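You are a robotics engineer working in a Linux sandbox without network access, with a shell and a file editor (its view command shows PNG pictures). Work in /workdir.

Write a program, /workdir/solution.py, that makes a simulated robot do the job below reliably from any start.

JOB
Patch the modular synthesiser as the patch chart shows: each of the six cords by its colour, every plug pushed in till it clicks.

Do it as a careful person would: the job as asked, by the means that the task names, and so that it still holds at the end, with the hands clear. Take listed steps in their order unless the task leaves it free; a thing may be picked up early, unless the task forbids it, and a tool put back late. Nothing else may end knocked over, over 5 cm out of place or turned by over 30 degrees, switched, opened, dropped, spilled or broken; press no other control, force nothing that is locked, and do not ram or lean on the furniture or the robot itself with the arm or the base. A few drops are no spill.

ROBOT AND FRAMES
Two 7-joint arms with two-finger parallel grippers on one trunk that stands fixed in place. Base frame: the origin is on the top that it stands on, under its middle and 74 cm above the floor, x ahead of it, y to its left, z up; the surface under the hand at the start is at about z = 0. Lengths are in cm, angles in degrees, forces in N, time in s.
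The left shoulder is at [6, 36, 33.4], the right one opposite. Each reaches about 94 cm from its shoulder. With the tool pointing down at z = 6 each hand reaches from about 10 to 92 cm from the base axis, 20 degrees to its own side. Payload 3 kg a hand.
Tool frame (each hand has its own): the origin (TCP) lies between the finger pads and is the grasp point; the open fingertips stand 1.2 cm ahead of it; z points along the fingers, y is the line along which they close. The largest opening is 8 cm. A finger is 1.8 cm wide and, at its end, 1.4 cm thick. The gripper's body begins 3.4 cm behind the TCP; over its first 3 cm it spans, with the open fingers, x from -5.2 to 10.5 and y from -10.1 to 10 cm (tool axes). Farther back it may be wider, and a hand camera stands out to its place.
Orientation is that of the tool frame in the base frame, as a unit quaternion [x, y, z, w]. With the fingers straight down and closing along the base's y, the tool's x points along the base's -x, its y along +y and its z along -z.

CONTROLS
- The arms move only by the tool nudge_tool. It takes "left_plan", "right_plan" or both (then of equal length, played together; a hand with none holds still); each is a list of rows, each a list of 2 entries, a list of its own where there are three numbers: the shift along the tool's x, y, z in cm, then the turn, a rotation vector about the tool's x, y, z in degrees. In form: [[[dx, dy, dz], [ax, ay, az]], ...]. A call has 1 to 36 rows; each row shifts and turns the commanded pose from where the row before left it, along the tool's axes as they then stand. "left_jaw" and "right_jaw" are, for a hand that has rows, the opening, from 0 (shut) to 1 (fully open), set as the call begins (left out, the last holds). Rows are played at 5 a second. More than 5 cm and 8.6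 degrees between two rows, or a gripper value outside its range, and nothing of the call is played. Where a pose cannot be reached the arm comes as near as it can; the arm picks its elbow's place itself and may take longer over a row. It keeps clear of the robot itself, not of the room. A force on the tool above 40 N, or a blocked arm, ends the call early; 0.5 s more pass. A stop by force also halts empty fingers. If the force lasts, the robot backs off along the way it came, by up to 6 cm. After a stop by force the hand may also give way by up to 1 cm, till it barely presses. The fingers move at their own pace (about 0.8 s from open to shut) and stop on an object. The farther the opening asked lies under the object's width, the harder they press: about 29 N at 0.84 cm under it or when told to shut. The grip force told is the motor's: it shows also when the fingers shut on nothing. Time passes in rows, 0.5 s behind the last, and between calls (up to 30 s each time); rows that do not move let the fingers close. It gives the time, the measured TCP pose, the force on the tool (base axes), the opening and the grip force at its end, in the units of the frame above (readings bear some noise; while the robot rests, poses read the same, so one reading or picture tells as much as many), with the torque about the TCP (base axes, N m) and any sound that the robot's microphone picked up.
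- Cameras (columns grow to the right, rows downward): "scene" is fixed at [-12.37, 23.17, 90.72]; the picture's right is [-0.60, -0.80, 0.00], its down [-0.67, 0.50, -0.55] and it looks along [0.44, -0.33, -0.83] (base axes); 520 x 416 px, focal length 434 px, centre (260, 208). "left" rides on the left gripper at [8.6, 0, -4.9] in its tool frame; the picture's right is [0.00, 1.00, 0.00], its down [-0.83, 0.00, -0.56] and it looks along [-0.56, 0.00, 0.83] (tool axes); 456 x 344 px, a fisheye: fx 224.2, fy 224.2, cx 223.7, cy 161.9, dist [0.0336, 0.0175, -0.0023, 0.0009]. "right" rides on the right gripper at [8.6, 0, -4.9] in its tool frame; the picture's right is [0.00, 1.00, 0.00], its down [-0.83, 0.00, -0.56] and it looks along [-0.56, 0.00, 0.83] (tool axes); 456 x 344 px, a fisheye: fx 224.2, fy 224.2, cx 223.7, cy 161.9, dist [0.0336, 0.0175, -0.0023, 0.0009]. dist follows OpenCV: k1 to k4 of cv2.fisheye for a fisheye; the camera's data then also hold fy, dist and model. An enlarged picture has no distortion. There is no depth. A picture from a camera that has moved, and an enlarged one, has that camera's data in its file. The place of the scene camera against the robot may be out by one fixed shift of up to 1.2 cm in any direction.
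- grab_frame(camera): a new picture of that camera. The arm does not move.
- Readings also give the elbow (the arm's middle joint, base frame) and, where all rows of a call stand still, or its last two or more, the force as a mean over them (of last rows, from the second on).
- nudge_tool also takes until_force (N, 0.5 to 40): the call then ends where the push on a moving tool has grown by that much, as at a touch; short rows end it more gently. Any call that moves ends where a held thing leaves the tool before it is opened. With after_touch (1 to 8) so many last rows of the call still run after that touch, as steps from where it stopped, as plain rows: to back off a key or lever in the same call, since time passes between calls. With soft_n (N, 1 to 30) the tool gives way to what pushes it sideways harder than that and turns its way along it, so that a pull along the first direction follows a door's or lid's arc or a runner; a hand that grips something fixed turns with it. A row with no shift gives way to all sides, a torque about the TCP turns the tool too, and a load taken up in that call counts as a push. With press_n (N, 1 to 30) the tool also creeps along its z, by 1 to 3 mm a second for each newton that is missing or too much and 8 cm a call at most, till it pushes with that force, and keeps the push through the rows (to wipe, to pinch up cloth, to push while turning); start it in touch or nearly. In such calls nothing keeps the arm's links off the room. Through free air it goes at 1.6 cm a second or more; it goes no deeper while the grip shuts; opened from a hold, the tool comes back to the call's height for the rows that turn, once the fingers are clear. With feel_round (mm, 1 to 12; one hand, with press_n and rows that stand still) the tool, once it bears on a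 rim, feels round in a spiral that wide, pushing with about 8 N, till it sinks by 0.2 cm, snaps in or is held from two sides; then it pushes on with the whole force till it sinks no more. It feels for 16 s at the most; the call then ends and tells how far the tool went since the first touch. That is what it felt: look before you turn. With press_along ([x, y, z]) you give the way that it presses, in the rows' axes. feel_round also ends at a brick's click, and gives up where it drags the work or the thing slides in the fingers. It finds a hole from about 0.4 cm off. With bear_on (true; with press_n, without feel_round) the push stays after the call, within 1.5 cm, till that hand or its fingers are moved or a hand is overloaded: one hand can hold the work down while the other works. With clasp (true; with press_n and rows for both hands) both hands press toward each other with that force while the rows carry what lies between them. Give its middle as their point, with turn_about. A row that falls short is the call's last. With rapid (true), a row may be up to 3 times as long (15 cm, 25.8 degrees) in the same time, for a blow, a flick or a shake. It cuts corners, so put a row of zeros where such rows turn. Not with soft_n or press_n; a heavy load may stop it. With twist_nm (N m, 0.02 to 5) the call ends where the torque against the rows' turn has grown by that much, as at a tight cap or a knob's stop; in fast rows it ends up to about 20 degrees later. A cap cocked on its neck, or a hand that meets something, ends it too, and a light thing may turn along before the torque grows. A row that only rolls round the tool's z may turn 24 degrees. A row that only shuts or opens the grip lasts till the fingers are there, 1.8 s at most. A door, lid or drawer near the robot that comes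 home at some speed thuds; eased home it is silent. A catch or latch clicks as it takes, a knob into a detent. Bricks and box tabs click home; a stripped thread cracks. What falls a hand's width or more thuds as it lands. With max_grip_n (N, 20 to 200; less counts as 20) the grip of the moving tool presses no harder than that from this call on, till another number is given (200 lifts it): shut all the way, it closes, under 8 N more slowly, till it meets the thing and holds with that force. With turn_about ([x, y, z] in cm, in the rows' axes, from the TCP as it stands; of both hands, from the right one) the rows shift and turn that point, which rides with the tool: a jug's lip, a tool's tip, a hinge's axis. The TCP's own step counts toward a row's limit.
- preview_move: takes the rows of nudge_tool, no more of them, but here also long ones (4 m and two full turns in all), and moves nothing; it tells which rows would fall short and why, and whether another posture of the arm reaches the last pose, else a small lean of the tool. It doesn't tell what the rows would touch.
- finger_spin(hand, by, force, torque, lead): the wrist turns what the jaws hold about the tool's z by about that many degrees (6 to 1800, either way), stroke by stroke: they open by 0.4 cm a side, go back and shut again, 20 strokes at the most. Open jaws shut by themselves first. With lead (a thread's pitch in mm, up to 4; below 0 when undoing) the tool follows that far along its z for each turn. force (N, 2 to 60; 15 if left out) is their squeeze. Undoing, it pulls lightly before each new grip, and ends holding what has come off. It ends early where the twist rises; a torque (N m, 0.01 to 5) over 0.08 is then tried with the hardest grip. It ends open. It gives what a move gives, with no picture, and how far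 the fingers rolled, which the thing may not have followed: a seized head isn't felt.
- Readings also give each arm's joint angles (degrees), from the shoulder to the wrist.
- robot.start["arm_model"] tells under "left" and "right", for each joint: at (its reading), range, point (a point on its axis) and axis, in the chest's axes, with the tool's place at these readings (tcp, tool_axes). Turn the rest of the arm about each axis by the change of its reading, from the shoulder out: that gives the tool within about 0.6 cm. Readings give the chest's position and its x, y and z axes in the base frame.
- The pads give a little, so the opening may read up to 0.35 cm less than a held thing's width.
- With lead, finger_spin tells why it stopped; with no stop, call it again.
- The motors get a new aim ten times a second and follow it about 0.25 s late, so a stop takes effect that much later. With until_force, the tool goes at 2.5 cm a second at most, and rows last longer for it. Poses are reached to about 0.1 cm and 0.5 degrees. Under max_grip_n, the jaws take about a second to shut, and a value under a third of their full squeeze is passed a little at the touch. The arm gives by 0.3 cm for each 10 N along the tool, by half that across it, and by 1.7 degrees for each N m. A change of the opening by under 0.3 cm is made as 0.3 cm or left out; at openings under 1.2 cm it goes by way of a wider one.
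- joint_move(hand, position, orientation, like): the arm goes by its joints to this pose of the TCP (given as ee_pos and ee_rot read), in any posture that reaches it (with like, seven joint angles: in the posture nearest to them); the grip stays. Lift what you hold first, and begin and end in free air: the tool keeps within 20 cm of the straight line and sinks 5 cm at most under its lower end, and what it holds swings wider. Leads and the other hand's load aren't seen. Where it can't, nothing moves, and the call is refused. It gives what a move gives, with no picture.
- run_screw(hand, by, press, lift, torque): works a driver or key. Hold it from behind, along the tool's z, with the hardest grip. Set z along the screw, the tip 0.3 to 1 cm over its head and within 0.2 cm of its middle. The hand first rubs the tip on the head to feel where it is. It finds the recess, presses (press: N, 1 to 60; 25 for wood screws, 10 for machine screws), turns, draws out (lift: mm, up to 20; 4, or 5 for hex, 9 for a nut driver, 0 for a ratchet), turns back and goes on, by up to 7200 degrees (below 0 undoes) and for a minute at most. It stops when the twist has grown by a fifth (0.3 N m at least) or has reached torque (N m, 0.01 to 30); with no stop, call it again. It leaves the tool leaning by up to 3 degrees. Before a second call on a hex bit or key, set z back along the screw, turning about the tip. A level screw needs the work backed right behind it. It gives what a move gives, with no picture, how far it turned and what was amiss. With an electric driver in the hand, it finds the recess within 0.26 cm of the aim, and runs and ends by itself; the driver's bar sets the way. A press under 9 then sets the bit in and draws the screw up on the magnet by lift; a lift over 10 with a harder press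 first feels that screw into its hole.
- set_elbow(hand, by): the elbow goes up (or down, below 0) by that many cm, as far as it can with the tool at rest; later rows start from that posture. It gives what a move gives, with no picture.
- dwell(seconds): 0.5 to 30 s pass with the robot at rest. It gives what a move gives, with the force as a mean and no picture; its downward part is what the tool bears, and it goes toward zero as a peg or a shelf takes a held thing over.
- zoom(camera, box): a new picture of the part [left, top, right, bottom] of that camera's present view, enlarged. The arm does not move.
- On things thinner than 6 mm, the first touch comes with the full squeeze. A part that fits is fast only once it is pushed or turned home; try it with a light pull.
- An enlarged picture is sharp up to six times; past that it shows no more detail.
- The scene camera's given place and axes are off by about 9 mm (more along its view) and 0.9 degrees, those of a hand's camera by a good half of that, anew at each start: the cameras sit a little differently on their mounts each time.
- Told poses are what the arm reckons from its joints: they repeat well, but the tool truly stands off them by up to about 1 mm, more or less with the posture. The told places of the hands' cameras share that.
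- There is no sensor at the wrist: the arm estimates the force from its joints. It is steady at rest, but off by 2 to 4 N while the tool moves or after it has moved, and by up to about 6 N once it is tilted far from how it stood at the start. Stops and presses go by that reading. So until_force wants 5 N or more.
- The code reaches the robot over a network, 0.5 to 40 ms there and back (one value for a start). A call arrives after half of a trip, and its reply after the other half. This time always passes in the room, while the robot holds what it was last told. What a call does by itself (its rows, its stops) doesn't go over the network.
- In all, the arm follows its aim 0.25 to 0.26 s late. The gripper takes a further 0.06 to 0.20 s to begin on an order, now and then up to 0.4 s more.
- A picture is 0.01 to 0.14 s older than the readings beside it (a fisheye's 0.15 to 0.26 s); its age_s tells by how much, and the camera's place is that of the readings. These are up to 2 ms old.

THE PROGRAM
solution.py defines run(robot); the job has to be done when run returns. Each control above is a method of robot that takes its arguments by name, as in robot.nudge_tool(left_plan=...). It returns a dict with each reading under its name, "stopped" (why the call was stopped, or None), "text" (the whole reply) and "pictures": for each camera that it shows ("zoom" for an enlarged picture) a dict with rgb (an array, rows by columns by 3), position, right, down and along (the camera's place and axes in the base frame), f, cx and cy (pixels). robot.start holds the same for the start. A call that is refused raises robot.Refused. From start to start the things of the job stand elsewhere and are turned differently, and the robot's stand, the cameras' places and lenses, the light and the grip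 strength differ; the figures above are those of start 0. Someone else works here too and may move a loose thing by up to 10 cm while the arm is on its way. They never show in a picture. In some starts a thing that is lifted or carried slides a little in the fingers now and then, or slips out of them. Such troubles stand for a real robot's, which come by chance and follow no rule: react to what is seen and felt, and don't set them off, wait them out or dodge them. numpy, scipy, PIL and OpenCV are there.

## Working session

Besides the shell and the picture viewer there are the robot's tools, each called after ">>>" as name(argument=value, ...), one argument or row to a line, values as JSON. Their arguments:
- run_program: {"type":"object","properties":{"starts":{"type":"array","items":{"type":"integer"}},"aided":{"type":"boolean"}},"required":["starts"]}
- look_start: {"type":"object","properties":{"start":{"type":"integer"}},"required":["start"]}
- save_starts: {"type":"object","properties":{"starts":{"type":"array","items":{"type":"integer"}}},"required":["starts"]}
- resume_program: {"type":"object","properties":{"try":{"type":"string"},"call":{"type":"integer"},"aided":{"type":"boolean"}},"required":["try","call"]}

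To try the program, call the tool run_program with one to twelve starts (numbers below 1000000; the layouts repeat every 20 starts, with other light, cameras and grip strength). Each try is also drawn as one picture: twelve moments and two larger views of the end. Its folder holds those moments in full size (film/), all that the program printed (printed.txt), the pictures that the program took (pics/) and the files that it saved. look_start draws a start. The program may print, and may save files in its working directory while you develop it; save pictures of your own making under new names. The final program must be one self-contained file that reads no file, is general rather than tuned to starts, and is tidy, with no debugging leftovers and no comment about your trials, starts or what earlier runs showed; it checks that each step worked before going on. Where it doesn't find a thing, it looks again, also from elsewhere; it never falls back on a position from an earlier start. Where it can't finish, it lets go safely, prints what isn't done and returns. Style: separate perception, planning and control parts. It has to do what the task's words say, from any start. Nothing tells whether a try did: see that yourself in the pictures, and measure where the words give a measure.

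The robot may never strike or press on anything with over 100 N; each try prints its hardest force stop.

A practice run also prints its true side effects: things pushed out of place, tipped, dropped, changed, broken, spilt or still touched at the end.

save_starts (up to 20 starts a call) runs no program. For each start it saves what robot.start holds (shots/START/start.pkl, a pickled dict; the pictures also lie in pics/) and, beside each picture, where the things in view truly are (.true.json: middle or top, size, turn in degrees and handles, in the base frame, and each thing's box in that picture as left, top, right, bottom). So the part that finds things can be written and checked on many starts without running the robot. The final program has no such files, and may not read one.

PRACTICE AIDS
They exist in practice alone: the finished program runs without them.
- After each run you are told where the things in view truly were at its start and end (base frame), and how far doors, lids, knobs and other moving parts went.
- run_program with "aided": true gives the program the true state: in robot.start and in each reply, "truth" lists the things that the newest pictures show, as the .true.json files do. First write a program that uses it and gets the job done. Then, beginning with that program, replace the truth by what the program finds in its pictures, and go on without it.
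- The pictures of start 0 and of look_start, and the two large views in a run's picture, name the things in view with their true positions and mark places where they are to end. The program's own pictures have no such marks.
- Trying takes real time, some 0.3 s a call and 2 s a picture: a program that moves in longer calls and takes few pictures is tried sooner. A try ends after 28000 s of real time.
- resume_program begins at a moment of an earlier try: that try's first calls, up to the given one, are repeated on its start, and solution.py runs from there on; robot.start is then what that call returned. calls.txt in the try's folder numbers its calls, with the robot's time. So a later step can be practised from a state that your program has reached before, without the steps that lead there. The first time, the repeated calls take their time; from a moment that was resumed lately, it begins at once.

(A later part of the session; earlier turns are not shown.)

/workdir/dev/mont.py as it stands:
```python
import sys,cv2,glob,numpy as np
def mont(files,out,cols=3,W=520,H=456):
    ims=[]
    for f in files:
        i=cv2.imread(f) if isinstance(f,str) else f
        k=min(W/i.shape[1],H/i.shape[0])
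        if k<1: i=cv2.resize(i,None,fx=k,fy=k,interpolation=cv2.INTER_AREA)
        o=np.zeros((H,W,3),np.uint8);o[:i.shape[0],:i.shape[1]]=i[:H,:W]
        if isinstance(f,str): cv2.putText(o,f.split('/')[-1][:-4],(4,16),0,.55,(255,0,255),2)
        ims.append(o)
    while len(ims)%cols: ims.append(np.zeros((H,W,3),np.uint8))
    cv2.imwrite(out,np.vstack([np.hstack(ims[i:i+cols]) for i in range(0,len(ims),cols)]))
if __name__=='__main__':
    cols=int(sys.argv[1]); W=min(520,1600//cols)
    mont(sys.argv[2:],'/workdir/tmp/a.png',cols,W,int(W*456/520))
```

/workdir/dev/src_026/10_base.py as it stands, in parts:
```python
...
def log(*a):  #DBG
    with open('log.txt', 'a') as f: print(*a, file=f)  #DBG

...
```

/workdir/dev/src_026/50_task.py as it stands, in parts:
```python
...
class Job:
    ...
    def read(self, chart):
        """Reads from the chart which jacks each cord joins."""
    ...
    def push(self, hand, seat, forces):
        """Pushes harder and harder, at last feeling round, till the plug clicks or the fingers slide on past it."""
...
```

```bash
cd /workdir; cat dev/lg.sh; n=$(grep -n "RESULT orange AMPLIFIER INPUT" runs/026_start108/log.txt | head -1 | cut -d: -f1); sed -n "$((n-22)),$((n+3))p" runs/026_start108/log.txt | cut -c1-330; echo; sed -n 1170,1222p runs/026_start108/log.txt | cut -c1-330
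```

```text
#!/bin/bash
# lg.sh RUN START FROM TO [width]
sed -n "$3,$4p" /workdir/runs/$1_start$2/log.txt | grep -vE "^   (plug|rough|plan|  try|restage)|dwell" | sed -E "s/np.float64//g; s/ +/ /g; s/\[ /[/g; s/nudge_tool/N/; s/joint_move/J/; s/stopped.*passed its limit/PASSED/; s/\(the readings.*//; s/([0-9]\.[0-9]{2})[0-9]+/\1/g" | cut -c1-${5:-190}
  peck 0.95 [0.09 0.  ] [1.1 0.4 5.3]
  peck 0.95 [0.09 0.  ] [1.1 0.4 5.3]
   t=478.5 nudge_tool left p [ 32.35 -32.33   7.74] F [-0.7  0.4 13.2] w 1.13 q [69 50  0 82 -1 46 19]  
   t=480.4 nudge_tool left p [ 32.35 -32.34   7.53] F [-0.1  2.5 18.6] w 1.13 q [69 50  0 82 -1 45 19]  
   t=482.3 nudge_tool left p [ 32.42 -32.36   7.51] F [ 0.5  1.  24.6] w 1.13 q [68 50  1 82 -1 45 19]  
   t=496.7 nudge_tool left p [ 32.42 -32.45   7.48] F [0.4 2.  0.5] w 1.13 q [68 50  1 81 -2 47 21] stopped in row 7 (left hand): it sank and bears again, or is held from two sides; the commanded pose is now the measured one ['the left tool went since the first touch: [0.01, -0.08, -0.02]', 'stopped in row 7 (left hand): it sank
  push False [0.4 2.  0.5] [ 0.12 -0.1   0.32]
   t=498.7 nudge_tool left p [ 32.43 -32.45   7.48] F [0.  3.1 3.7] w 1.13 q [68 50  1 81 -2 47 21]  
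  peck 0.32 [ 0.13 -0.1 ] [0.  3.1 3.7]
   t=500.8 nudge_tool left p [ 32.43 -32.44   7.48] F [ 1.1  1.2 -0.4] w 1.91 q [68 50  1 81 -2 46 21]  
   t=502.2 nudge_tool left p [ 32.18 -32.23   9.48] F [ 0.7  0.4 -1.5] w 1.91 q [68 49  2 80 -2 51 20]  
   t=503.7 nudge_tool left p [ 32.18 -32.23   9.47] F [ 0.7  0.3 -1.4] w 0.62 q [68 49  2 80 -2 51 20]  
   t=505.7 nudge_tool left p [ 32.3  -32.31   9.46] F [ 1.8  2.5 14.6] w 0.62 q [68 49  2 79 -2 52 20]  
   t=507.6 nudge_tool left p [ 32.3  -32.3    9.45] F [ 1.9  1.8 20.3] w 0.62 q [68 49  2 80 -2 51 20]  
   t=509.5 nudge_tool left p [ 32.27 -32.28   9.34] F [ 1.9  0.1 22.6] w 0.62 q [68 49  2 80 -2 50 20]  ['heard: snap']
  push True [ 1.9  0.1 22.6] [ 0.03 -0.03  0.46]
   t=511.4 nudge_tool left p [ 32.26 -32.06   9.36] F [1.7 0.  4.9] w 0.62 q [67 49  2 81 -2 50 19]  
   t=513.6 nudge_tool left p [ 32.28 -32.07   9.44] F [ 0.7  0.9 -1.5] w 1.91 q [67 49  2 81 -2 51 19]  
   t=514.9 nudge_tool left p [ 32.28 -32.07   9.44] F [ 0.9  0.7 -1.4] w 0.62 q [67 49  2 81 -2 51 19]  
   t=516.9 nudge_tool left p [ 32.32 -32.2    9.41] F [ 0.8  0.3 16.5] w 0.62 q [67 49  2 81 -2 50 20]  
   t=518.8 nudge_tool left p [ 32.24 -32.09   9.44] F [1.1 0.  4. ] w 0.62 q [67 49  2 81 -2 50 19]  
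   t=520.9 nudge_tool left p [ 32.25 -32.09   9.44] F [0.9 1.3 0. ] w 1.93 q [67 49  2 81 -2 50 19]  
  RESULT orange AMPLIFIER INPUT left True 520.9
   t=528.1 nudge_tool left p [ 32.29 -32.02  25.58] F [ 1.2  0.1 -0.4] w 1.93 q [66 36  3 77 -2 66 20]  
   t=530.1 joint_move left p [61.48  6.21 43.89] F [0.2 1.3 0.1] w 1.93 q [28 11  0 90 -1 77  7]  
   t=532.5 joint_move left p [32.3  43.08 62.61] F [ 2.5  1.2 -0.6] w 1.93 q [-15 -45   0 115   0 105   0]  

   t=1684.9 nudge_tool left p [ 35.68 -41.25  22.58] F [ 1.9 -1.2  3.5] w 1.13 q [51 55 12 70 89 62 97]  
   shot v146_held_right
   t=1688.9 nudge_tool left p [ 35.71 -41.24  22.63] F [ 0.9 -0.5  3.8] w 1.13 q [52 55 10 70 90 63 13]  
   shot v147_held_right
   shot v148_held_left
   rough [ 0.01  0.   -0.13  0.6   1.78]
   fit [ 0.    0.03 -0.15  0.48 -0.03  0.06  0.04 -0.06] good 0.77 110 sd [0.01 0.01 0.01 0.24 0.65]
  measured purple left change [ 0.    0.03 -0.15] [ 0.48 -0.03  0.  ] 0.77 
  held [0.02 0.03 2.28] [ 0.48  0.24 -0.  ]
   t=1691.9 nudge_tool left p [ 35.63 -41.27  22.55] F [ 2.2 -1.1  3.6] w 1.13 q [51 55 11 70 89 63 55]  
   t=1694.5 joint_move right p [ 32.34 -28.95  62.68] F [ 1.1 -1.8 -0.4] w 2.97 q [ 14 -45   0 115   0 105   0]  
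   t=1695.7 joint_move left p [ 31.26 -40.52  19.53] F [ 0.4 -2.2  1.5] w 1.13 q [58 54  5 69 72 64 56]  
   t=1698.2 joint_move left p [ 28.5  -33.93  15.97] F [ 0.1  2.9 -0.7] w 1.13 q [70 44  3 78 -2 58 54]  
   t=1699.1 nudge_tool left p [ 28.46 -34.05  13.32] F [0.4 0.7 0.3] w 1.13 q [70 46  3 78 -3 55 54]  
   t=1701.1 nudge_tool left p [ 28.43 -33.99   9.66] F [ 1.4  2.5 -0.2] w 1.13 q [70 50  3 78 -3 53 54]  
   shot v149_aim_left
   holes [-0.008, -0.008, -0.005] {'AMPLIFIER LEVEL': 0.0}
  aim AMPLIFIER LEVEL True
   rough [-0.1  -0.02  0.24 -0.21 -1.36]
   fit [ 0.11 -0.04  0.04 -0.48 -3.54  0.    0.    0.  ] good 0.97 34 sd [0.07 0.01 0.08 0.27 2.66]
  measured purple left change [ 0.11 -0.04  0.04] [-0.48 -3.54  0.  ] 0.97 
   t=1703.0 nudge_tool left p [ 28.38 -34.     9.23] F [ 0.2  2.6 -1.3] w 1.13 q [70 50  3 78 -3 52 54]  
   t=1705.1 nudge_tool left p [ 28.4  -33.99   8.73] F [-0.3  2.4  0.8] w 1.13 q [70 50  3 79 -3 51 54] stopped in row 8 (left hand): the force on the tool changed by as much as was asked; the commanded pose now lies on the row's line, as far along as the tool got ["stopped in row 8 (left hand): the force on the tool changed by 
  peck 1.46 [-0.04  0.01] [-0.3  2.4  0.8]
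   t=1722.2 nudge_tool left p [ 28.64 -34.03   8.4 ] F [2.  0.7 6.5] w 1.13 q [70 51  3 78 -4 51 54]  ['the left tool went since the first touch: [0.22, -0.01, -0.34]']
  peck 1.13 [ 0.2  -0.03] [2.  0.7 6.5]
   t=1723.3 nudge_tool left p [ 28.06 -33.78   8.78] F [ 0.9  1.6 -0.5] w 1.13 q [70 50  3 79 -4 52 55]  
   t=1725.3 nudge_tool left p [ 28.16 -33.85   8.39] F [2.  2.1 0.1] w 1.13 q [70 51  3 79 -4 51 54] stopped in row 7 (left hand): the force on the tool changed by as much as was asked; the commanded pose now lies on the row's line, as far along as the tool got ["stopped in row 7 (left hand): the force on the tool changed by as 
  peck 1.12 [-0.28  0.15] [2.  2.1 0.1]
   t=1742.5 nudge_tool left p [ 28.26 -33.4    7.83] F [-1.9  0.4  5.4] w 1.13 q [70 50  3 80 -3 50 56]  ['the left tool went since the first touch: [0.09, 0.44, -0.57]']
  peck 0.56 [-0.18  0.6 ] [-1.9  0.4  5.4]
MISHAP The purple cord the plug keels over 1742.5
   t=1743.6 nudge_tool right p [ 32.37 -28.96  62.66] F [ 1.  -1.7 -0.5] w 2.97 q [ 14 -45   0 115   0 105   0]  
   t=1755.6 nudge_tool left p [ 28.35 -33.32  35.75] F [ 1.3  2.1 -1.2] w 1.13 q [69 35  5 64 -3 81 56]  
   REFUSED left [ 30.57 -31.52  32.41] [ 0.    0.01 -1.  ] [68.2, 32.6, 2.6, 73.1, -1.6, 74.6, 53.2] from [69.1, 35.2, 4.7, 64.1, -2.9, 81.1, 55.8] other [14.5, -45.0, 0.2, 114.9, 0.2, 105.1, -0.3] it found no way there; nothing moved
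   REFUSED left [ 29.47 -32.5   34.08] [ 0.    0.01 -1.  ] [68.6, 33.9, 3.7, 68.6, -2.3, 77.9, 54.5] from [69.1, 35.2, 4.7, 64.1, -2.9, 81.1, 55.8] other [14.5, -45.0, 0.2, 114.9, 0.2, 105.1, -0.3] it found no way there; nothing moved
   REFUSED left [ 28.92 -32.93  34.91] [ 0.    0.01 -1.  ] [68.9, 34.5, 4.2, 66.4, -2.6, 79.5, 55.2] from [69.1, 35.2, 4.7, 64.1, -2.9, 81.1, 55.8] other [14.5, -45.0, 0.2, 114.9, 0.2, 105.1, -0.3] it found no way there; nothing moved
   REFUSED left [ 28.65 -33.13  35.32] [ 0.    0.01 -1.  ] [69.0, 34.9, 4.4, 65.2, -2.7, 80.3, 55.5] from [69.1, 35.2, 4.7, 64.1, -2.9, 81.1, 55.8] other [14.5, -45.0, 0.2, 114.9, 0.2, 105.1, -0.3] it found no way there; nothing moved
   t=1757.2 nudge_tool left p [ 28.35 -33.32  35.74] F [ 1.2  2.1 -1.3] w 1.13 q [69 35  5 64 -3 81 56]  
   MISS [-0.23  0.27  0.42] [-0.11 -0.   -0.08]
   t=1758.0 nudge_tool left p [ 28.35 -33.32  35.74] F [ 1.3  2.1 -1.2] w 1.13 q [69 35  5 64 -3 81 56]  
   MISS [-0.23  0.27  0.42] [-0.11 -0.    0.03]
MISHAP Getting clear the left hand fell short (out of reach) 1758.0
   t=1759.1 nudge_tool right p [ 32.37 -28.96  62.66] F [ 1.  -1.8 -0.6] w 2.97 q [ 14 -45   0 115   0 105   0]  
   t=1759.8 nudge_tool left p [ 28.35 -33.32  35.74] F [ 1.2  2.1 -1.2] w 1.13 q [69 35  5 64 -3 81 56]  
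   t=1762.1 joint_move left p [ 26.4  -29.12  33.5 ] F [ 2.   2.  -0.6] w 1.13 q [68 24  5 85 -2 71 56]  
   REFUSED left [49.44 31.83 43.  ] [-0.46 -0.45 -0.77] [9.3, -3.3, -15.5, 108.4, 23.6, 106.6, 38.5] from [68.4, 24.3, 5.2, 84.6, -2.4, 71.4, 56.4] other [14.5, -45.0, 0.2, 114.9, 0.2, 105.1, -0.3] it found no way there; nothing moved
   REFUSED left [50.26  1.73 37.62] [-0.32  0.01 -0.95] [38.9, 10.5, -5.2, 96.5, 10.6, 89.0, 47.5] from [68.4, 24.3, 5.2, 84.6, -2.4, 71.4, 56.4] other [14.5, -45.0, 0.2, 114.9, 0.2, 105.1, -0.3] it found no way there; nothing moved
   REFUSED left [ 41.75 -14.89  35.41] [-0.14  0.07 -0.99] [53.6, 17.4, 0.0, 90.5, 4.1, 80.2, 51.9] from [68.4, 24.3, 5.2, 84.6, -2.4, 71.4, 56.4] other [14.5, -45.0, 0.2, 114.9, 0.2, 105.1, -0.3] it found no way there; nothing moved
   REFUSED left [ 34.92 -22.48  34.42] [-0.06  0.05 -1.  ] [61.0, 20.9, 2.6, 87.6, 0.8, 75.8, 54.2] from [68.4, 24.3, 5.2, 84.6, -2.4, 71.4, 56.4] other [14.5, -45.0, 0.2, 114.9, 0.2, 105.1, -0.3] it found no way there; nothing moved
   t=1762.9 nudge_tool left p [ 27.22 -28.49  33.56] F [ 1.9  1.7 -1.1] w 1.13 q [68 24  5 85 -2 72 56]  
MISHAP Getting clear the left hand fell short (out of reach) 1762.9
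   t=1773.4 nudge_tool left p [ 27.77 -28.52  10.41] F [1.3 2.7 4.5] w 1.13 q [68 40  4 95 -5 46 58] stopped in row 25 (left hand): the force on the tool changed by as much as was asked; the commanded pose now lies on the row's line, as far along as the tool got ["stopped in row 25 (left hand): the force on the tool changed by a
```

```bash
cd /workdir; dev/lg.sh 026 108 1222 1300 230; cat dev/show.py; R=runs/026_start108; python3 dev/show.py 4 $R/v149* $R/v150* $R/v151* $R/v152* $R/v153* $R/v154* $R/v155* $R/v156* $R/v157* $R/v158* $R/v159* $R/v160*; ls $R | sed -n '/v149/,/v162/p' | tr '\n' ' '
```

```text
 t=1773.4 N left p [27.77 -28.52 10.41] F [1.3 2.7 4.5] w 1.13 q [68 40 4 95 -5 46 58] stopped in row 25 (left hand): the force on the tool changed by as much as was asked; the commanded pose now lies on the row's line, as far alo
 t=1775.6 N left p [27.79 -28.52 10.57] F [0.2 0.9 0.1] w 2.51 q [68 40 4 95 -5 46 58] 
 t=1776.7 N left p [27.79 -28.52 10.57] F [0.4 1. -0.1] w 2.51 q [68 40 4 95 -5 46 58] 
 t=1780.0 N left p [27.58 -28.61 17.26] F [2.2 2.3 -1. ] w 2.53 q [67 34 5 95 -4 53 58] 
 t=1784.1 N left p [27.66 -28.53 25.94] F [0.7 2.6 -1. ] w 2.53 q [67 27 6 91 -4 62 57] 
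 t=1785.2 N right p [32.37 -28.96 62.66] F [1.2 -1.8 -0.6] w 2.97 q [14 -45 0 115 0 105 0] 
 t=1787.0 J left p [38.95 -9.04 33.81] F [1. 1.8 -0.9] w 2.53 q [54 1 0 116 -2 62 48] 
 t=1789.6 J left p [32.4 43.09 62.6 ] F [0.8 1. 0.3] w 2.53 q [-15 -45 0 115 0 105 0] 
MISHAP Looking for the cord no camera can get there 1789.6
 t=1791.6 J right p [18.76 -14.56 32.01] F [0.7 0.1 0.7] w 2.97 q [34 -45 16 157 18 87 19] 
 shot v150_spot_right
 known {'red': ([([43.4, -3.0], 53)], 0, 18, 4), 'yellow': ([], 0, 0, 0), 'blue': ([], 0, 0, 0), 'green': ([], 0, 0, 0), 'orange': ([([41.9, -29.3], -105)], 16, 65, 12), 'purple': ([], 0, 0, 0)}
 t=1794.9 J right p [26.77 -45.31 31.15] F [0.2 -0.9 -0.4] w 2.97 q [-5 -42 -10 157 -14 91 -9] 
 shot v151_spot_right
 known {'red': ([([43.4, -3.0], 53)], 0, 18, 4), 'yellow': ([], 0, 0, 0), 'blue': ([], 0, 0, 0), 'green': ([], 0, 0, 0), 'orange': ([([41.9, -29.3], -105)], 16, 65, 12), 'purple': ([], 0, 0, 0)}
 t=1798.6 J right p [51.26 -14.44 32.29] F [-0.4 -0.9 1. ] w 2.97 q [20 3 6 113 -2 82 -7] 
 shot v152_spot_right
 known {'red': ([([43.4, -3.0], 53)], 3, 55, 4), 'yellow': ([], 0, 0, 0), 'blue': ([], 0, 0, 0), 'green': ([], 0, 0, 0), 'orange': ([([43.5, -28.7], 68)], 16, 72, 9), 'purple': ([], 0, 0, 0)}
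 t=1802.5 J right p [46.01 -48.03 31.96] F [-0.5 -0.4 -0.7] w 2.97 q [-7 -9 -6 128 -8 82 -20] 
 shot v153_spot_right
 known {'red': ([([43.4, -3.0], 53)], 3, 55, 4), 'yellow': ([], 0, 0, 0), 'blue': ([], 0, 0, 0), 'green': ([], 0, 0, 0), 'orange': ([([43.5, -28.7], 68)], 16, 72, 9), 'purple': ([([34.3, -40.5], 180), ([33.7, -40.6], -53)], 2, 158
MISHAP The purple cord no hand can take it 1803.5
 t=1806.3 N left p [32.39 43.09 62.58] F [0.6 1.4 -0.5] w 2.53 q [-15 -45 0 115 0 105 0] 
 t=1807.4 N right p [46.01 -48.04 31.96] F [-0.5 -0.4 -0.7] w 2.97 q [-7 -9 -6 128 -8 82 -20] 
 t=1808.6 J right p [42.76 -39.66 31.98] F [0.3 -1.3 0.5] w 2.97 q [-1 -18 -1 137 -6 81 -25] 
 shot v154_spot_right
 known {'red': ([([43.4, -3.0], 53)], 3, 55, 4), 'yellow': ([], 0, 0, 0), 'blue': ([], 0, 0, 0), 'green': ([], 0, 0, 0), 'orange': ([([43.8, -22.4], 7), ([43.5, -28.7], 68)], 20, 88, 8), 'purple': ([([34.7, -40.5], 180)], 8, 212, 
RESTAGE purple 1809.7
 t=1813.8 J right p [35.71 -46.24 15.97] F [-0.5 0. 0.3] w 2.97 q [-22 0 -10 148 24 70 -23] 
 t=1815.2 N right p [35.75 -46.33 6.66] F [-1.9 -1. -0.2] w 2.97 q [-25 15 -5 147 29 58 -31] 
 shot v155_pick_right
MISHAP The purple cord it does not lie where it did 1816.3
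 t=1817.5 N left p [32.42 43.05 62.58] F [0.9 1.5 -0.8] w 2.53 q [-15 -45 0 115 0 105 0] 
 t=1818.6 N right p [35.75 -46.32 6.68] F [-2. -1. -0.2] w 2.97 q [-24 15 -5 147 29 58 -31] 
 t=1826.9 N right p [35.72 -46.34 26.09] F [0.1 -1. -1.8] w 2.97 q [-25 -13 -7 145 20 85 -16] 
 t=1828.1 J right p [38.77 -44.42 32.12] F [-1.2 -0.6 -1.9] w 2.97 q [-20 -24 4 142 4 81 -3] 
 shot v156_spot_right
 known {'red': ([([43.4, -3.0], 53)], 3, 55, 4), 'yellow': ([], 0, 0, 0), 'blue': ([], 0, 0, 0), 'green': ([], 0, 0, 0), 'orange': ([([43.8, -22.4], 7), ([43.5, -28.7], 68)], 21, 80, 8), 'purple': ([([34.5, -40.5], 180)], 6, 211, 
RESTAGE purple 1829.2
 t=1832.7 J right p [41.71 -43.26 15.97] F [0.6 -0.5 1. ] w 2.97 q [-16 -5 2 152 8 49 -26] 
 t=1833.8 N right p [41.66 -43.32 8.13] F [-0.8 -1. 0.1] w 2.97 q [-15 8 2 152 10 35 -28] 
 shot v157_pick_right
 t=1837.2 N right p [40.87 -41.36 6.2 ] F [3.2 1.1 0.8] w 4.07 q [-11 10 1 154 21 31 11] PASSED at 56 N 
MISHAP The purple cord the right hand fell short (PASSED at 56 N 
 t=1838.3 N left p [32.4 43.02 62.59] F [0.8 1.9 -0.3] w 2.53 q [-15 -45 0 115 0 105 0] ['stops so far: 1, the hardest at 56 N']
 t=1839.4 N right p [40.85 -41.35 6.22] F [-0.8 0.4 4. ] w 3.86 q [-11 10 0 155 20 30 12] ['stops so far: 1, the hardest at 56 N']
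 t=1842.7 N right p [42.11 -42.86 12.88] F [-0.7 0.4 -2.8] w 3.86 q [-12 -1 -2 153 14 42 16] ['stops so far: 1, the hardest at 56 N']
 t=1848.5 N right p [42.15 -42.91 26.02] F [-0.5 1.2 -2.3] w 3.86 q [-13 -18 -2 147 9 65 22] ['stops so far: 1, the hardest at 56 N']
 t=1849.7 J right p [45.22 -46.17 32.04] F [-0.7 0.9 -2.3] w 3.86 q [-13 -12 -4 131 7 80 17] ['stops so far: 1, the hardest at 56 N']
 shot v158_spot_right
 known {'red': ([([43.4, -3.0], 53)], 3, 55, 4), 'yellow': ([], 0, 0, 0), 'blue': ([], 0, 0, 0), 'green': ([], 0, 0, 0), 'orange': ([([43.8, -22.4], 7), ([43.5, -28.7], 68)], 19, 89, 10), 'purple': ([([34.8, -40.5], 180)], 10, 217
RESTAGE purple 1850.7
 t=1854.6 J right p [31.74 -43.74 15.94] F [0.3 -0.9 0. ] w 3.86 q [-26 -18 -4 166 27 55 -11] ['stops so far: 1, the hardest at 56 N']
 t=1855.7 N right p [31.87 -43.81 7.6 ] F [-1.3 0.5 0.6] w 3.86 q [-22 1 -4 165 40 40 -24] ['stops so far: 1, the hardest at 56 N']
 shot v159_pick_right
MISHAP The purple cord it does not lie where it did 1856.8
 t=1858.0 N left p [32.4 43.03 62.59] F [1.1 2. -0.1] w 2.53 q [-15 -45 0 115 0 105 0] ['stops so far: 1, the hardest at 56 N']
import sys,pickle,cv2,numpy as np
sys.path.insert(0,'/workdir/dev')
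from mont import mont
cols=int(sys.argv[1]); ims=[]
for f in sys.argv[2:]:
    if f.endswith('.pkl'):
        i=np.ascontiguousarray(pickle.load(open(f,'rb'))['picture']['rgb'][:,:,::-1])
        cv2.putText(i,f.split('start')[-1][:-4],(4,20),0,.7,(255,0,255),2)
    else: i=cv2.imread(f)
    ims.append(i)
W=min(520,1600//cols); H=max(int(i.shape[0]*min(1,W/i.shape[1])) for i in ims)
mont(ims,'/workdir/tmp/a.png',cols,W,H)
v149_aim_left.pkl v150_spot_right.pkl v151_spot_right.pkl v152_spot_right.pkl v153_spot_right.pkl v154_spot_right.pkl v155_pick_right.pkl v156_spot_right.pkl v157_pick_right.pkl v158_spot_right.pkl v159_pick_right.pkl v160_spot_right.pkl v161_pick_right.pkl v162_spot_right.pkl 
```

View /workdir/tmp/a.png

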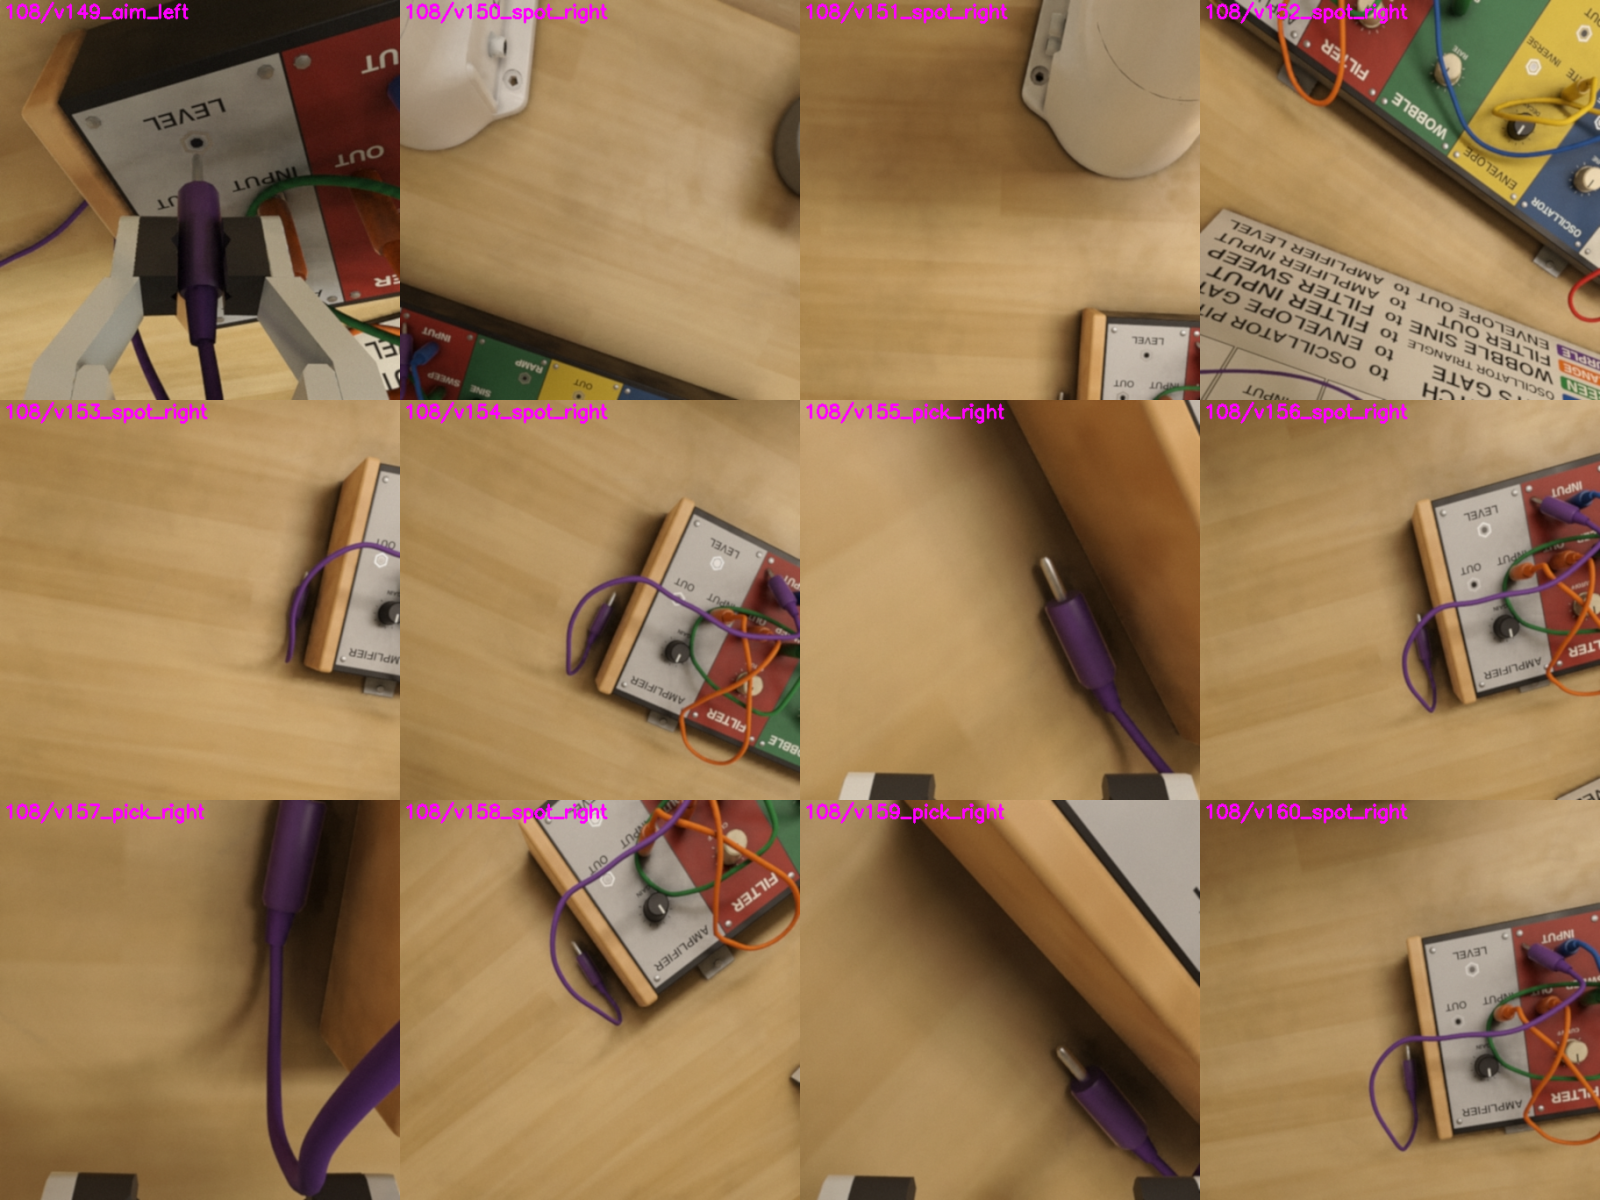

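```bash
cd /workdir/dev; cat > t29.py <<'EOF'
# first pecks and what followed
import glob,re,sys,numpy as np
num=r'-?\d+\.?\d*(?:e-?\d+)?'
def arr(s): return np.array(re.findall(num,s.replace('float64','')),float)
first=[];rows=[];ends=[]
for d in sorted(sum((glob.glob('/workdir/runs/%s_*'%r) for r in sys.argv[1:]),[])):
    L=open(d+'/log.txt').read().split('\n')
    for i,l in enumerate(L):
        if not l.startswith('  aim'): continue
        pk=[];res='';meas='';push=[];j=i+1;hand=''
        while j<len(L) and not L[j].startswith(('  RESULT','MISHAP','PLAN','  aim','UNPLUG','RESTAGE')):
            if L[j].startswith('  peck'): pk.append(arr(L[j])[:3])
            if L[j].startswith('  measured'): meas=L[j]
            if L[j].startswith('  push'): push.append((L[j].split()[1][0],)+tuple(arr(L[j])[3:6].tolist()))
            j+=1
        if not pk: continue
        first.append(pk[0][0])
        if push and push[0][0]=='T': ends.append(push[0][1:])
        if pk[0][0]>1.05 or not push or push[0][0]=='F':
            u=[pk[0]]+[b for a,b in zip(pk,pk[1:]) if (a!=b).any()]
            print(d[-12:].replace('_start','/'),l[6:16],' '.join('%.2f(%.2f,%.2f)'%tuple(p) for p in u),push,L[j][:48].replace('RESULT','').replace('MISHAP The',''),meas[meas.find('ERR'):] if 'ERR' in meas else '')
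print(len(first),np.histogram(first,[0,.5,.7,.8,.9,1.05,1.2,1.3,1.4,1.5,2])[0]); ends=np.array(ends); print(len(ends),np.percentile(ends,[0,2,10,50,90,98,100],axis=0))
EOF
python3 t29.py 024 025 026 | cut -c1-260
```

```text
/024/60 FILTER SWE 1.08(-0.01,0.01) 0.69(0.09,-0.14) 0.58(-0.10,0.11) [('F', -0.1, 0.11, 0.58), ('T', 0.06, -0.13, 0.21)]    green FILTER SWEEP left True 238.2 ERR [ 0.19  0.08 -0.24] tilt 11.8
/024/61 FILTER SWE 1.32(0.00,-0.05) 0.12(0.11,-0.01) []    green FILTER SWEEP left True 211.9 ERR [-0.02 -0.01  0.07] tilt 0.8
/024/61 ENVELOPE O 0.91(0.03,-0.05) 0.25(0.08,-0.14) [('F', 0.08, -0.13, 0.25), ('F', 0.2, -0.02, 0.49)]    purple ENVELOPE OUT left False 3580.9 
/024/64 FILTER SWE 1.30(0.05,-0.05) 0.67(0.06,-0.08) [('T', 0.02, 0.0, 0.01)]    green FILTER SWEEP left True 209.8 ERR [ 0.17 -0.   -0.21] tilt 7.9
/024/64 ENVELOPE G 0.90(0.01,0.02) 0.28(0.06,0.08) [('F', 0.07, 0.05, 0.28), ('T', -0.07, -0.08, 0.39)]    yellow ENVELOPE GATE left True 1321.5 ERR [ 0.04 -0.06  0.  ] tilt 3.5
/024/64 OSCILLATOR 1.39(0.02,-0.01) 0.28(0.04,0.04) [('T', 0.06, 0.06, 0.07)]    blue OSCILLATOR TRIANGLE left True 1429 ERR [-0.1  -0.04  0.24] tilt 3.2
/024/64 AMPLIFIER  1.42(0.04,0.01) 0.54(-0.13,0.02) [('T', -0.09, 0.02, 0.0)]    purple AMPLIFIER LEVEL left True 1703.0 
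/024/66 OSCILLATOR 1.31(0.05,-0.00) 0.41(0.00,-0.06) [('T', -0.02, -0.05, -0.06)]    red OSCILLATOR PITCH left True 1526.5 ERR [ 0.04 -0.04 -0.1 ] tilt 6.2
/024/66 ENVELOPE G 1.31(0.02,-0.06) 0.28(-0.01,0.05) [('T', -0.01, 0.03, 0.02)]    yellow ENVELOPE GATE left True 1919.9 ERR [ 0.21 -0.01 -0.06] tilt 10.8
/024/66 OSCILLATOR 1.60(0.07,-0.02) 0.72(-0.01,-0.05) [('T', -0.05, -0.04, 0.32)]    blue OSCILLATOR TRIANGLE left True 2158 ERR [ 0.22 -0.   -0.23] tilt 8.8
/024/66 ENVELOPE O 1.33(0.04,-0.01) 0.50(0.01,-0.03) [('T', -0.03, -0.0, 0.02)]    purple ENVELOPE OUT left True 2520.9 
/024/66 FILTER OUT 1.22(-0.00,-0.16) 0.64(-0.14,0.41) [('T', -0.14, 0.37, 0.26)]    orange FILTER OUT left True 2820.9 ERR [ 0.14  0.04 -0.3 ] tilt -6.5
/024/66 AMPLIFIER  1.30(0.01,-0.01) 0.06(-0.05,0.03) []    orange AMPLIFIER INPUT left True 2905.2 ERR [ 0.17  0.03 -0.19] tilt 8.5
/024/67 FILTER SWE 1.31(0.00,-0.00) 0.51(0.14,-0.00) [('T', 0.13, 0.03, -0.0)]    green FILTER SWEEP left True 384.5 ERR [ 0.02 -0.12  0.16] tilt 2.6
/024/67 WOBBLE SIN 1.28(0.05,-0.04) 0.05(0.10,0.07) []    green WOBBLE SINE left True 592.2 ERR [0.01 0.01 0.1 ] tilt 2.1
/024/67 OSCILLATOR 1.35(0.01,0.02) 0.98(0.06,0.18) 0.51(0.24,0.52) [('F', 0.27, 0.43, 0.51)]  blue cord the plug keels over 2000.5 ERR [-0.05  0.02  0.27] tilt 1.4
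/024/67 FILTER OUT 1.34(0.01,-0.02) 0.60(0.01,0.02) [('T', 0.04, 0.03, 0.04)]    orange FILTER OUT left True 2663.6 ERR [ 0.21 -0.11  0.01] tilt 15.1
/024/69 ENVELOPE G 1.37(0.03,-0.00) 0.54(-0.03,0.06) [('T', -0.06, 0.05, 0.09)]    yellow ENVELOPE GATE left True 929.0 ERR [ 0.25  0.02 -0.2 ] tilt 8.9
/024/69 FILTER INP 1.33(-0.00,-0.01) 0.63(-0.04,0.02) [('T', -0.04, 0.04, 0.04)]    blue FILTER INPUT left True 1137.9 ERR [ 0.15  0.07 -0.13] tilt 6.8
/024/71 AMPLIFIER  1.28(0.03,-0.07) 0.43(0.14,-0.14) [('T', 0.1, -0.08, -0.02)]    purple AMPLIFIER LEVEL left True 1838.7 
/024/74 AMPLIFIER  1.35(0.04,-0.08) 0.48(-0.06,0.08) [('T', -0.04, 0.1, -0.08)]    purple AMPLIFIER LEVEL left True 1969.1 
/024/78 FILTER INP 1.28(0.08,-0.04) 0.51(0.07,0.05) [('T', 0.04, 0.04, 0.02)]    blue FILTER INPUT left True 1289.4 ERR [0.   0.   0.02] tilt 2.9
/025/81 AMPLIFIER  1.46(0.06,0.00) 0.70(0.10,-0.05) [('T', 0.05, -0.04, 0.23)]    orange AMPLIFIER INPUT left True 536.5 ERR [0.11 0.02 0.  ] tilt 3.6
/025/81 OSCILLATOR 0.82(0.01,-0.08) 0.41(-0.04,-0.06) [('F', -0.04, -0.07, 0.4), ('T', 0.04, -0.11, 0.37)]    blue OSCILLATOR TRIANGLE left True 1385 ERR [-0.01 -0.03 -0.04] tilt 4.4
/025/81 ENVELOPE O 1.59(0.01,-0.01) 0.45(0.19,-0.05) -0.24(0.39,-0.01) [('F', 0.54, -0.18, -0.27)]    purple ENVELOPE OUT left False 2434.4 
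/025/86 FILTER OUT 0.80(0.08,-0.06) 0.24(0.16,-0.10) [('F', 0.16, -0.11, 0.24), ('F', 0.03, 0.17, 0.44)]    orange FILTER OUT left False 930.5 ERR [ 0.27  0.01 -0.2 ] tilt 8.1
/025/86 FILTER INP 0.88(-0.02,-0.03) 0.10(0.02,-0.03) [('F', 0.03, -0.04, 0.1), ('T', -0.01, -0.06, 0.15)]    blue FILTER INPUT left True 1815.0 ERR [ 0.2   0.09 -0.18] tilt 8.8
/025/86 WOBBLE SIN 0.79(0.08,-0.02) 0.07(0.03,0.07) [('F', 0.02, 0.07, 0.07), ('T', 0.08, -0.05, 0.44)]    green WOBBLE SINE left True 2686.2 ERR [-0.06 -0.02  0.02] tilt 3.4
/025/90 WOBBLE SIN 1.32(0.04,-0.05) 0.58(0.08,0.00) [('T', 0.12, 0.0, 0.01)]    green WOBBLE SINE left True 211.4 ERR [ 0.18 -0.06 -0.14] tilt 10.1
/025/90 ENVELOPE G 1.31(0.00,-0.06) -0.01(0.00,0.03) []    yellow ENVELOPE GATE left True 1256.2 ERR [ 0.29  0.02 -0.15] tilt 6.9
/025/90 AMPLIFIER  1.33(0.04,-0.09) 0.48(0.05,0.00) [('T', 0.06, 0.0, 0.04)]    purple AMPLIFIER LEVEL left True 1644.1 
/025/90 KEYS PITCH 1.35(0.05,-0.07) 0.49(0.04,0.04) [('T', 0.04, 0.02, 0.08)]    red KEYS PITCH left True 2001.5 ERR [ 0.16 -0.02 -0.03] tilt 7.8
/025/90 OSCILLATOR 0.76(0.02,0.02) 0.32(0.13,-0.00) [('F', 0.13, -0.0, 0.32), ('F', -0.15, -0.05, 0.74)]    red OSCILLATOR PITCH left False 2148.2 ERR [ 0.31 -0.08 -0.12] tilt 8.0
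/025/90 OSCILLATOR 1.30(0.07,-0.04) 0.01(0.03,0.04) []    red OSCILLATOR PITCH left True 2394.7 ERR [ 0.24 -0.03 -0.13] tilt 8.1
/025/93 OSCILLATOR 1.50(0.02,0.03) 0.72(-0.05,0.03) [('T', -0.03, -0.0, 0.16)]    red OSCILLATOR PITCH left True 902.2 ERR [ 0.14  0.02 -0.09] tilt 3.8
/025/93 ENVELOPE G 1.46(0.11,-0.03) 0.87(0.09,0.06) [('T', -0.01, -0.01, 0.11)]    yellow ENVELOPE GATE left True 1303.6 ERR [ 0.15 -0.06 -0.14] tilt 2.8
/025/94 FILTER SWE 1.34(0.01,-0.01) 0.49(-0.01,-0.04) [('T', -0.05, -0.04, 0.07)]    green FILTER SWEEP left True 223.2 ERR [ 0.05 -0.04  0.  ] tilt 5.3
/025/95 FILTER SWE 1.43(-0.04,-0.04) 0.27(-0.14,0.08) []    green FILTER SWEEP left True 211.8 ERR [-0.1   0.02  0.05] tilt 3.1
/025/95 ENVELOPE G 1.30(0.01,-0.03) 0.02(-0.06,0.00) []    yellow ENVELOPE GATE left True 1121.8 ERR [ 0.28  0.01 -0.16] tilt 6.8
/025/97 WOBBLE SIN 1.45(0.06,0.02) 1.10(-0.09,0.12) 1.09(-0.08,0.35) 0.81(0.17,0.85) []  green cord the plug keels over 330.9 ERR [ 0.17 -0.02 -0.13] tilt -1.1
/025/97 OSCILLATOR 1.26(0.06,-0.09) 0.46(0.21,-0.05) [('T', 0.15, -0.0, -0.06)]    red OSCILLATOR PITCH left True 1005.1 ERR [ 0.19  0.02 -0.17] tilt 7.6
/025/97 ENVELOPE G 1.41(0.05,-0.04) 0.68(0.09,-0.02) [('T', 0.08, -0.0, 0.12)]    yellow ENVELOPE GATE left True 1369.8 ERR [ 0.31  0.04 -0.2 ] tilt 5.4
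/025/98 KEYS PITCH 1.42(0.05,-0.04) 0.60(-0.01,-0.16) [('T', -0.04, -0.1, 0.08)]    red KEYS PITCH left True 983.5 ERR [ 0.22  0.06 -0.2 ] tilt 10.8
/025/98 AMPLIFIER  1.39(0.01,-0.03) 0.66(0.00,-0.02) [('T', -0.02, -0.02, 0.28)]    purple AMPLIFIER LEVEL left True 1849.6 
/025/99 WOBBLE SIN 1.02(0.01,-0.19) 0.33(-0.04,-0.01) [('F', -0.04, -0.01, 0.33), ('T', -0.02, -0.14, 0.68)]    green WOBBLE SINE left True 416.3 ERR [ 0.09 -0.03  0.2 ] tilt -0.5
/025/99 ENVELOPE G 1.39(-0.05,-0.08) 0.20(-0.09,-0.07) []    yellow ENVELOPE GATE left True 1547.9 ERR [ 0.14  0.08 -0.23] tilt 8.5
026/101 FILTER SWE 0.86(0.07,-0.09) 0.44(-0.02,0.06) [('F', -0.02, 0.06, 0.44), ('T', 0.02, -0.08, 0.33)]    green FILTER SWEEP left True 301.2 ERR [ 0.02 -0.04 -0.06] tilt 5.7
026/101 FILTER OUT 1.52(0.01,-0.03) 1.04(-0.14,0.08) -0.47(0.32,-0.66) [('F', 0.39, -0.81, -0.44)]  orange cord the plug keels over 832.8 ERR [ 0.06 -0.03  0.1 ] tilt 2.4
026/101 FILTER INP 1.04(0.09,-0.09) 0.53(-0.06,0.03) [('F', -0.06, 0.02, 0.52), ('T', 0.07, -0.1, 0.23)]    blue FILTER INPUT left True 2454.5 ERR [ 0.05 -0.03 -0.1 ] tilt -4.9
026/102 ENVELOPE O 1.32(-0.01,0.07) 0.03(0.00,-0.02) []    purple ENVELOPE OUT right True 1708.0 
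026/104 KEYS GATE  1.29(0.02,0.00) 0.09(-0.04,-0.01) []    yellow KEYS GATE left True 937.7 ERR [ 0.01 -0.04 -0.04] tilt 7.3
026/104 ENVELOPE O 0.88(0.02,-0.03) 0.28(-0.02,-0.12) [('F', -0.02, -0.12, 0.27), ('T', 0.05, -0.09, 0.48)]    purple ENVELOPE OUT left True 1628.1 
026/107 FILTER SWE 1.31(0.03,-0.08) 0.52(0.13,-0.06) [('T', 0.12, -0.05, 0.04)]    green FILTER SWEEP left True 394.9 ERR [ 0.17  0.01 -0.08] tilt 1.6
026/108 AMPLIFIER  0.95(0.09,0.00) 0.32(0.13,-0.10) [('F', 0.12, -0.1, 0.32), ('T', 0.03, -0.03, 0.46)]    orange AMPLIFIER INPUT left True 520.9 ERR [ 0.15 -0.   -0.07] tilt 7.5
026/108 ENVELOPE G 0.89(0.01,-0.06) 0.25(0.09,-0.02) [('F', 0.09, -0.04, 0.25), ('F', 0.12, 0.03, 0.53)]    yellow ENVELOPE GATE left False 1205.6 ERR [ 0.26  0.03 -0.15] tilt 8.0
026/108 AMPLIFIER  1.46(-0.04,0.01) 1.13(0.20,-0.03) 1.12(-0.28,0.15) 0.56(-0.18,0.60) []  purple cord the plug keels over 1742. 
026/110 FILTER SWE 1.37(0.03,-0.03) 0.33(0.03,0.04) [('T', 0.04, 0.05, 0.05)]    green FILTER SWEEP left True 245.7 ERR [ 0.28  0.01 -0.28] tilt 11.2
026/110 AMPLIFIER  0.94(0.07,-0.05) 0.35(-0.01,0.17) [('F', -0.01, 0.18, 0.35), ('T', 0.12, -0.1, 0.37)]    orange AMPLIFIER INPUT left True 539.3 ERR [ 0.03 -0.04 -0.03] tilt 7.4
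026/110 FILTER OUT 1.34(-0.02,-0.04) 0.40(-0.06,0.15) [('T', -0.01, 0.11, -0.06)]    orange FILTER OUT left True 647.5 ERR [ 0.1   0.05 -0.15] tilt 6.0
026/110 FILTER INP 1.70(0.00,0.01) 0.81(-0.20,0.01) [('T', -0.19, 0.03, 0.24)]    blue FILTER INPUT left True 1513.9 ERR [ 0.18 -0.06 -0.16] tilt 6.4
026/110 AMPLIFIER  1.30(0.04,-0.07) 0.38(0.05,-0.01) [('T', 0.05, -0.03, 0.06)]    purple AMPLIFIER LEVEL left True 1634.6 
026/111 WOBBLE SIN 1.40(-0.02,-0.04) 0.57(-0.14,0.23) [('T', -0.08, 0.11, 0.11)]    green WOBBLE SINE left True 350.2 ERR [ 0.06  0.   -0.1 ] tilt 7.9
026/111 FILTER OUT 1.39(0.04,-0.01) 0.67(-0.00,-0.07) [('T', -0.03, -0.02, 0.09)]    orange FILTER OUT left True 662.5 ERR [ 0.12  0.01 -0.2 ] tilt 9.1
026/111 KEYS PITCH 1.36(0.01,0.03) 0.39(0.01,0.07) [('T', 0.01, 0.05, 0.04)]    red KEYS PITCH left True 942.0 ERR [ 0.03 -0.09 -0.06] tilt 1.6
026/111 OSCILLATOR 1.30(-0.00,-0.00) 0.41(0.02,-0.06) [('T', -0.0, 0.05, -0.04)]    red OSCILLATOR PITCH left True 1050.3 ERR [ 0.24 -0.09 -0.17] tilt 10.1
026/111 KEYS GATE  1.37(-0.00,-0.01) 0.44(-0.09,0.02) [('T', -0.08, 0.05, 0.1)]    yellow KEYS GATE left True 1165.7 ERR [ 0.2  -0.02 -0.17] tilt 9.7
026/111 OSCILLATOR 1.45(0.04,-0.05) 0.62(-0.06,-0.01) [('T', -0.08, -0.01, 0.04)]    blue OSCILLATOR TRIANGLE left True 1481 ERR [ 0.12 -0.04 -0.08] tilt 8.5
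026/111 AMPLIFIER  1.40(-0.02,-0.02) 0.67(-0.08,0.06) [('T', -0.07, 0.08, 0.09)]    purple AMPLIFIER LEVEL left True 1709.8 
026/114 AMPLIFIER  1.26(0.01,-0.02) 0.49(0.05,0.01) [('T', 0.07, 0.06, -0.05)]    purple AMPLIFIER LEVEL left True 1772.9 
026/119 AMPLIFIER  1.29(0.03,-0.04) 0.17(-0.06,0.14) [('T', -0.04, 0.08, 0.0)]    orange AMPLIFIER INPUT left True 588.5 ERR [ 0.04 -0.07 -0.04] tilt 6.8
026/119 FILTER OUT 1.31(0.08,-0.10) 0.37(-0.12,0.10) [('T', -0.02, 0.04, -0.08)]    orange FILTER OUT left True 697.5 ERR [-0.12 -0.09  0.02] tilt 3.9
026/119 KEYS PITCH 1.29(0.05,-0.03) 0.39(0.05,0.13) [('T', 0.06, 0.08, 0.07)]    red KEYS PITCH left True 1134.6 ERR [-0.12 -0.06  0.02] tilt 1.6
026/119 AMPLIFIER  1.35(0.05,-0.06) 0.39(0.05,0.03) [('T', 0.05, 0.04, 0.03)]    purple AMPLIFIER LEVEL left True 1960.6 
466 [  0  26 179 153  48   2   9  33  11   5]
436 [[-0.19  -0.17  -0.21 ]
 [-0.09  -0.1   -0.08 ]
 [-0.04  -0.065 -0.02 ]
 [ 0.02  -0.01   0.07 ]
 [ 0.08   0.05   0.19 ]
 [ 0.13   0.08   0.28 ]
 [ 0.16   0.37   0.45 ]]
```

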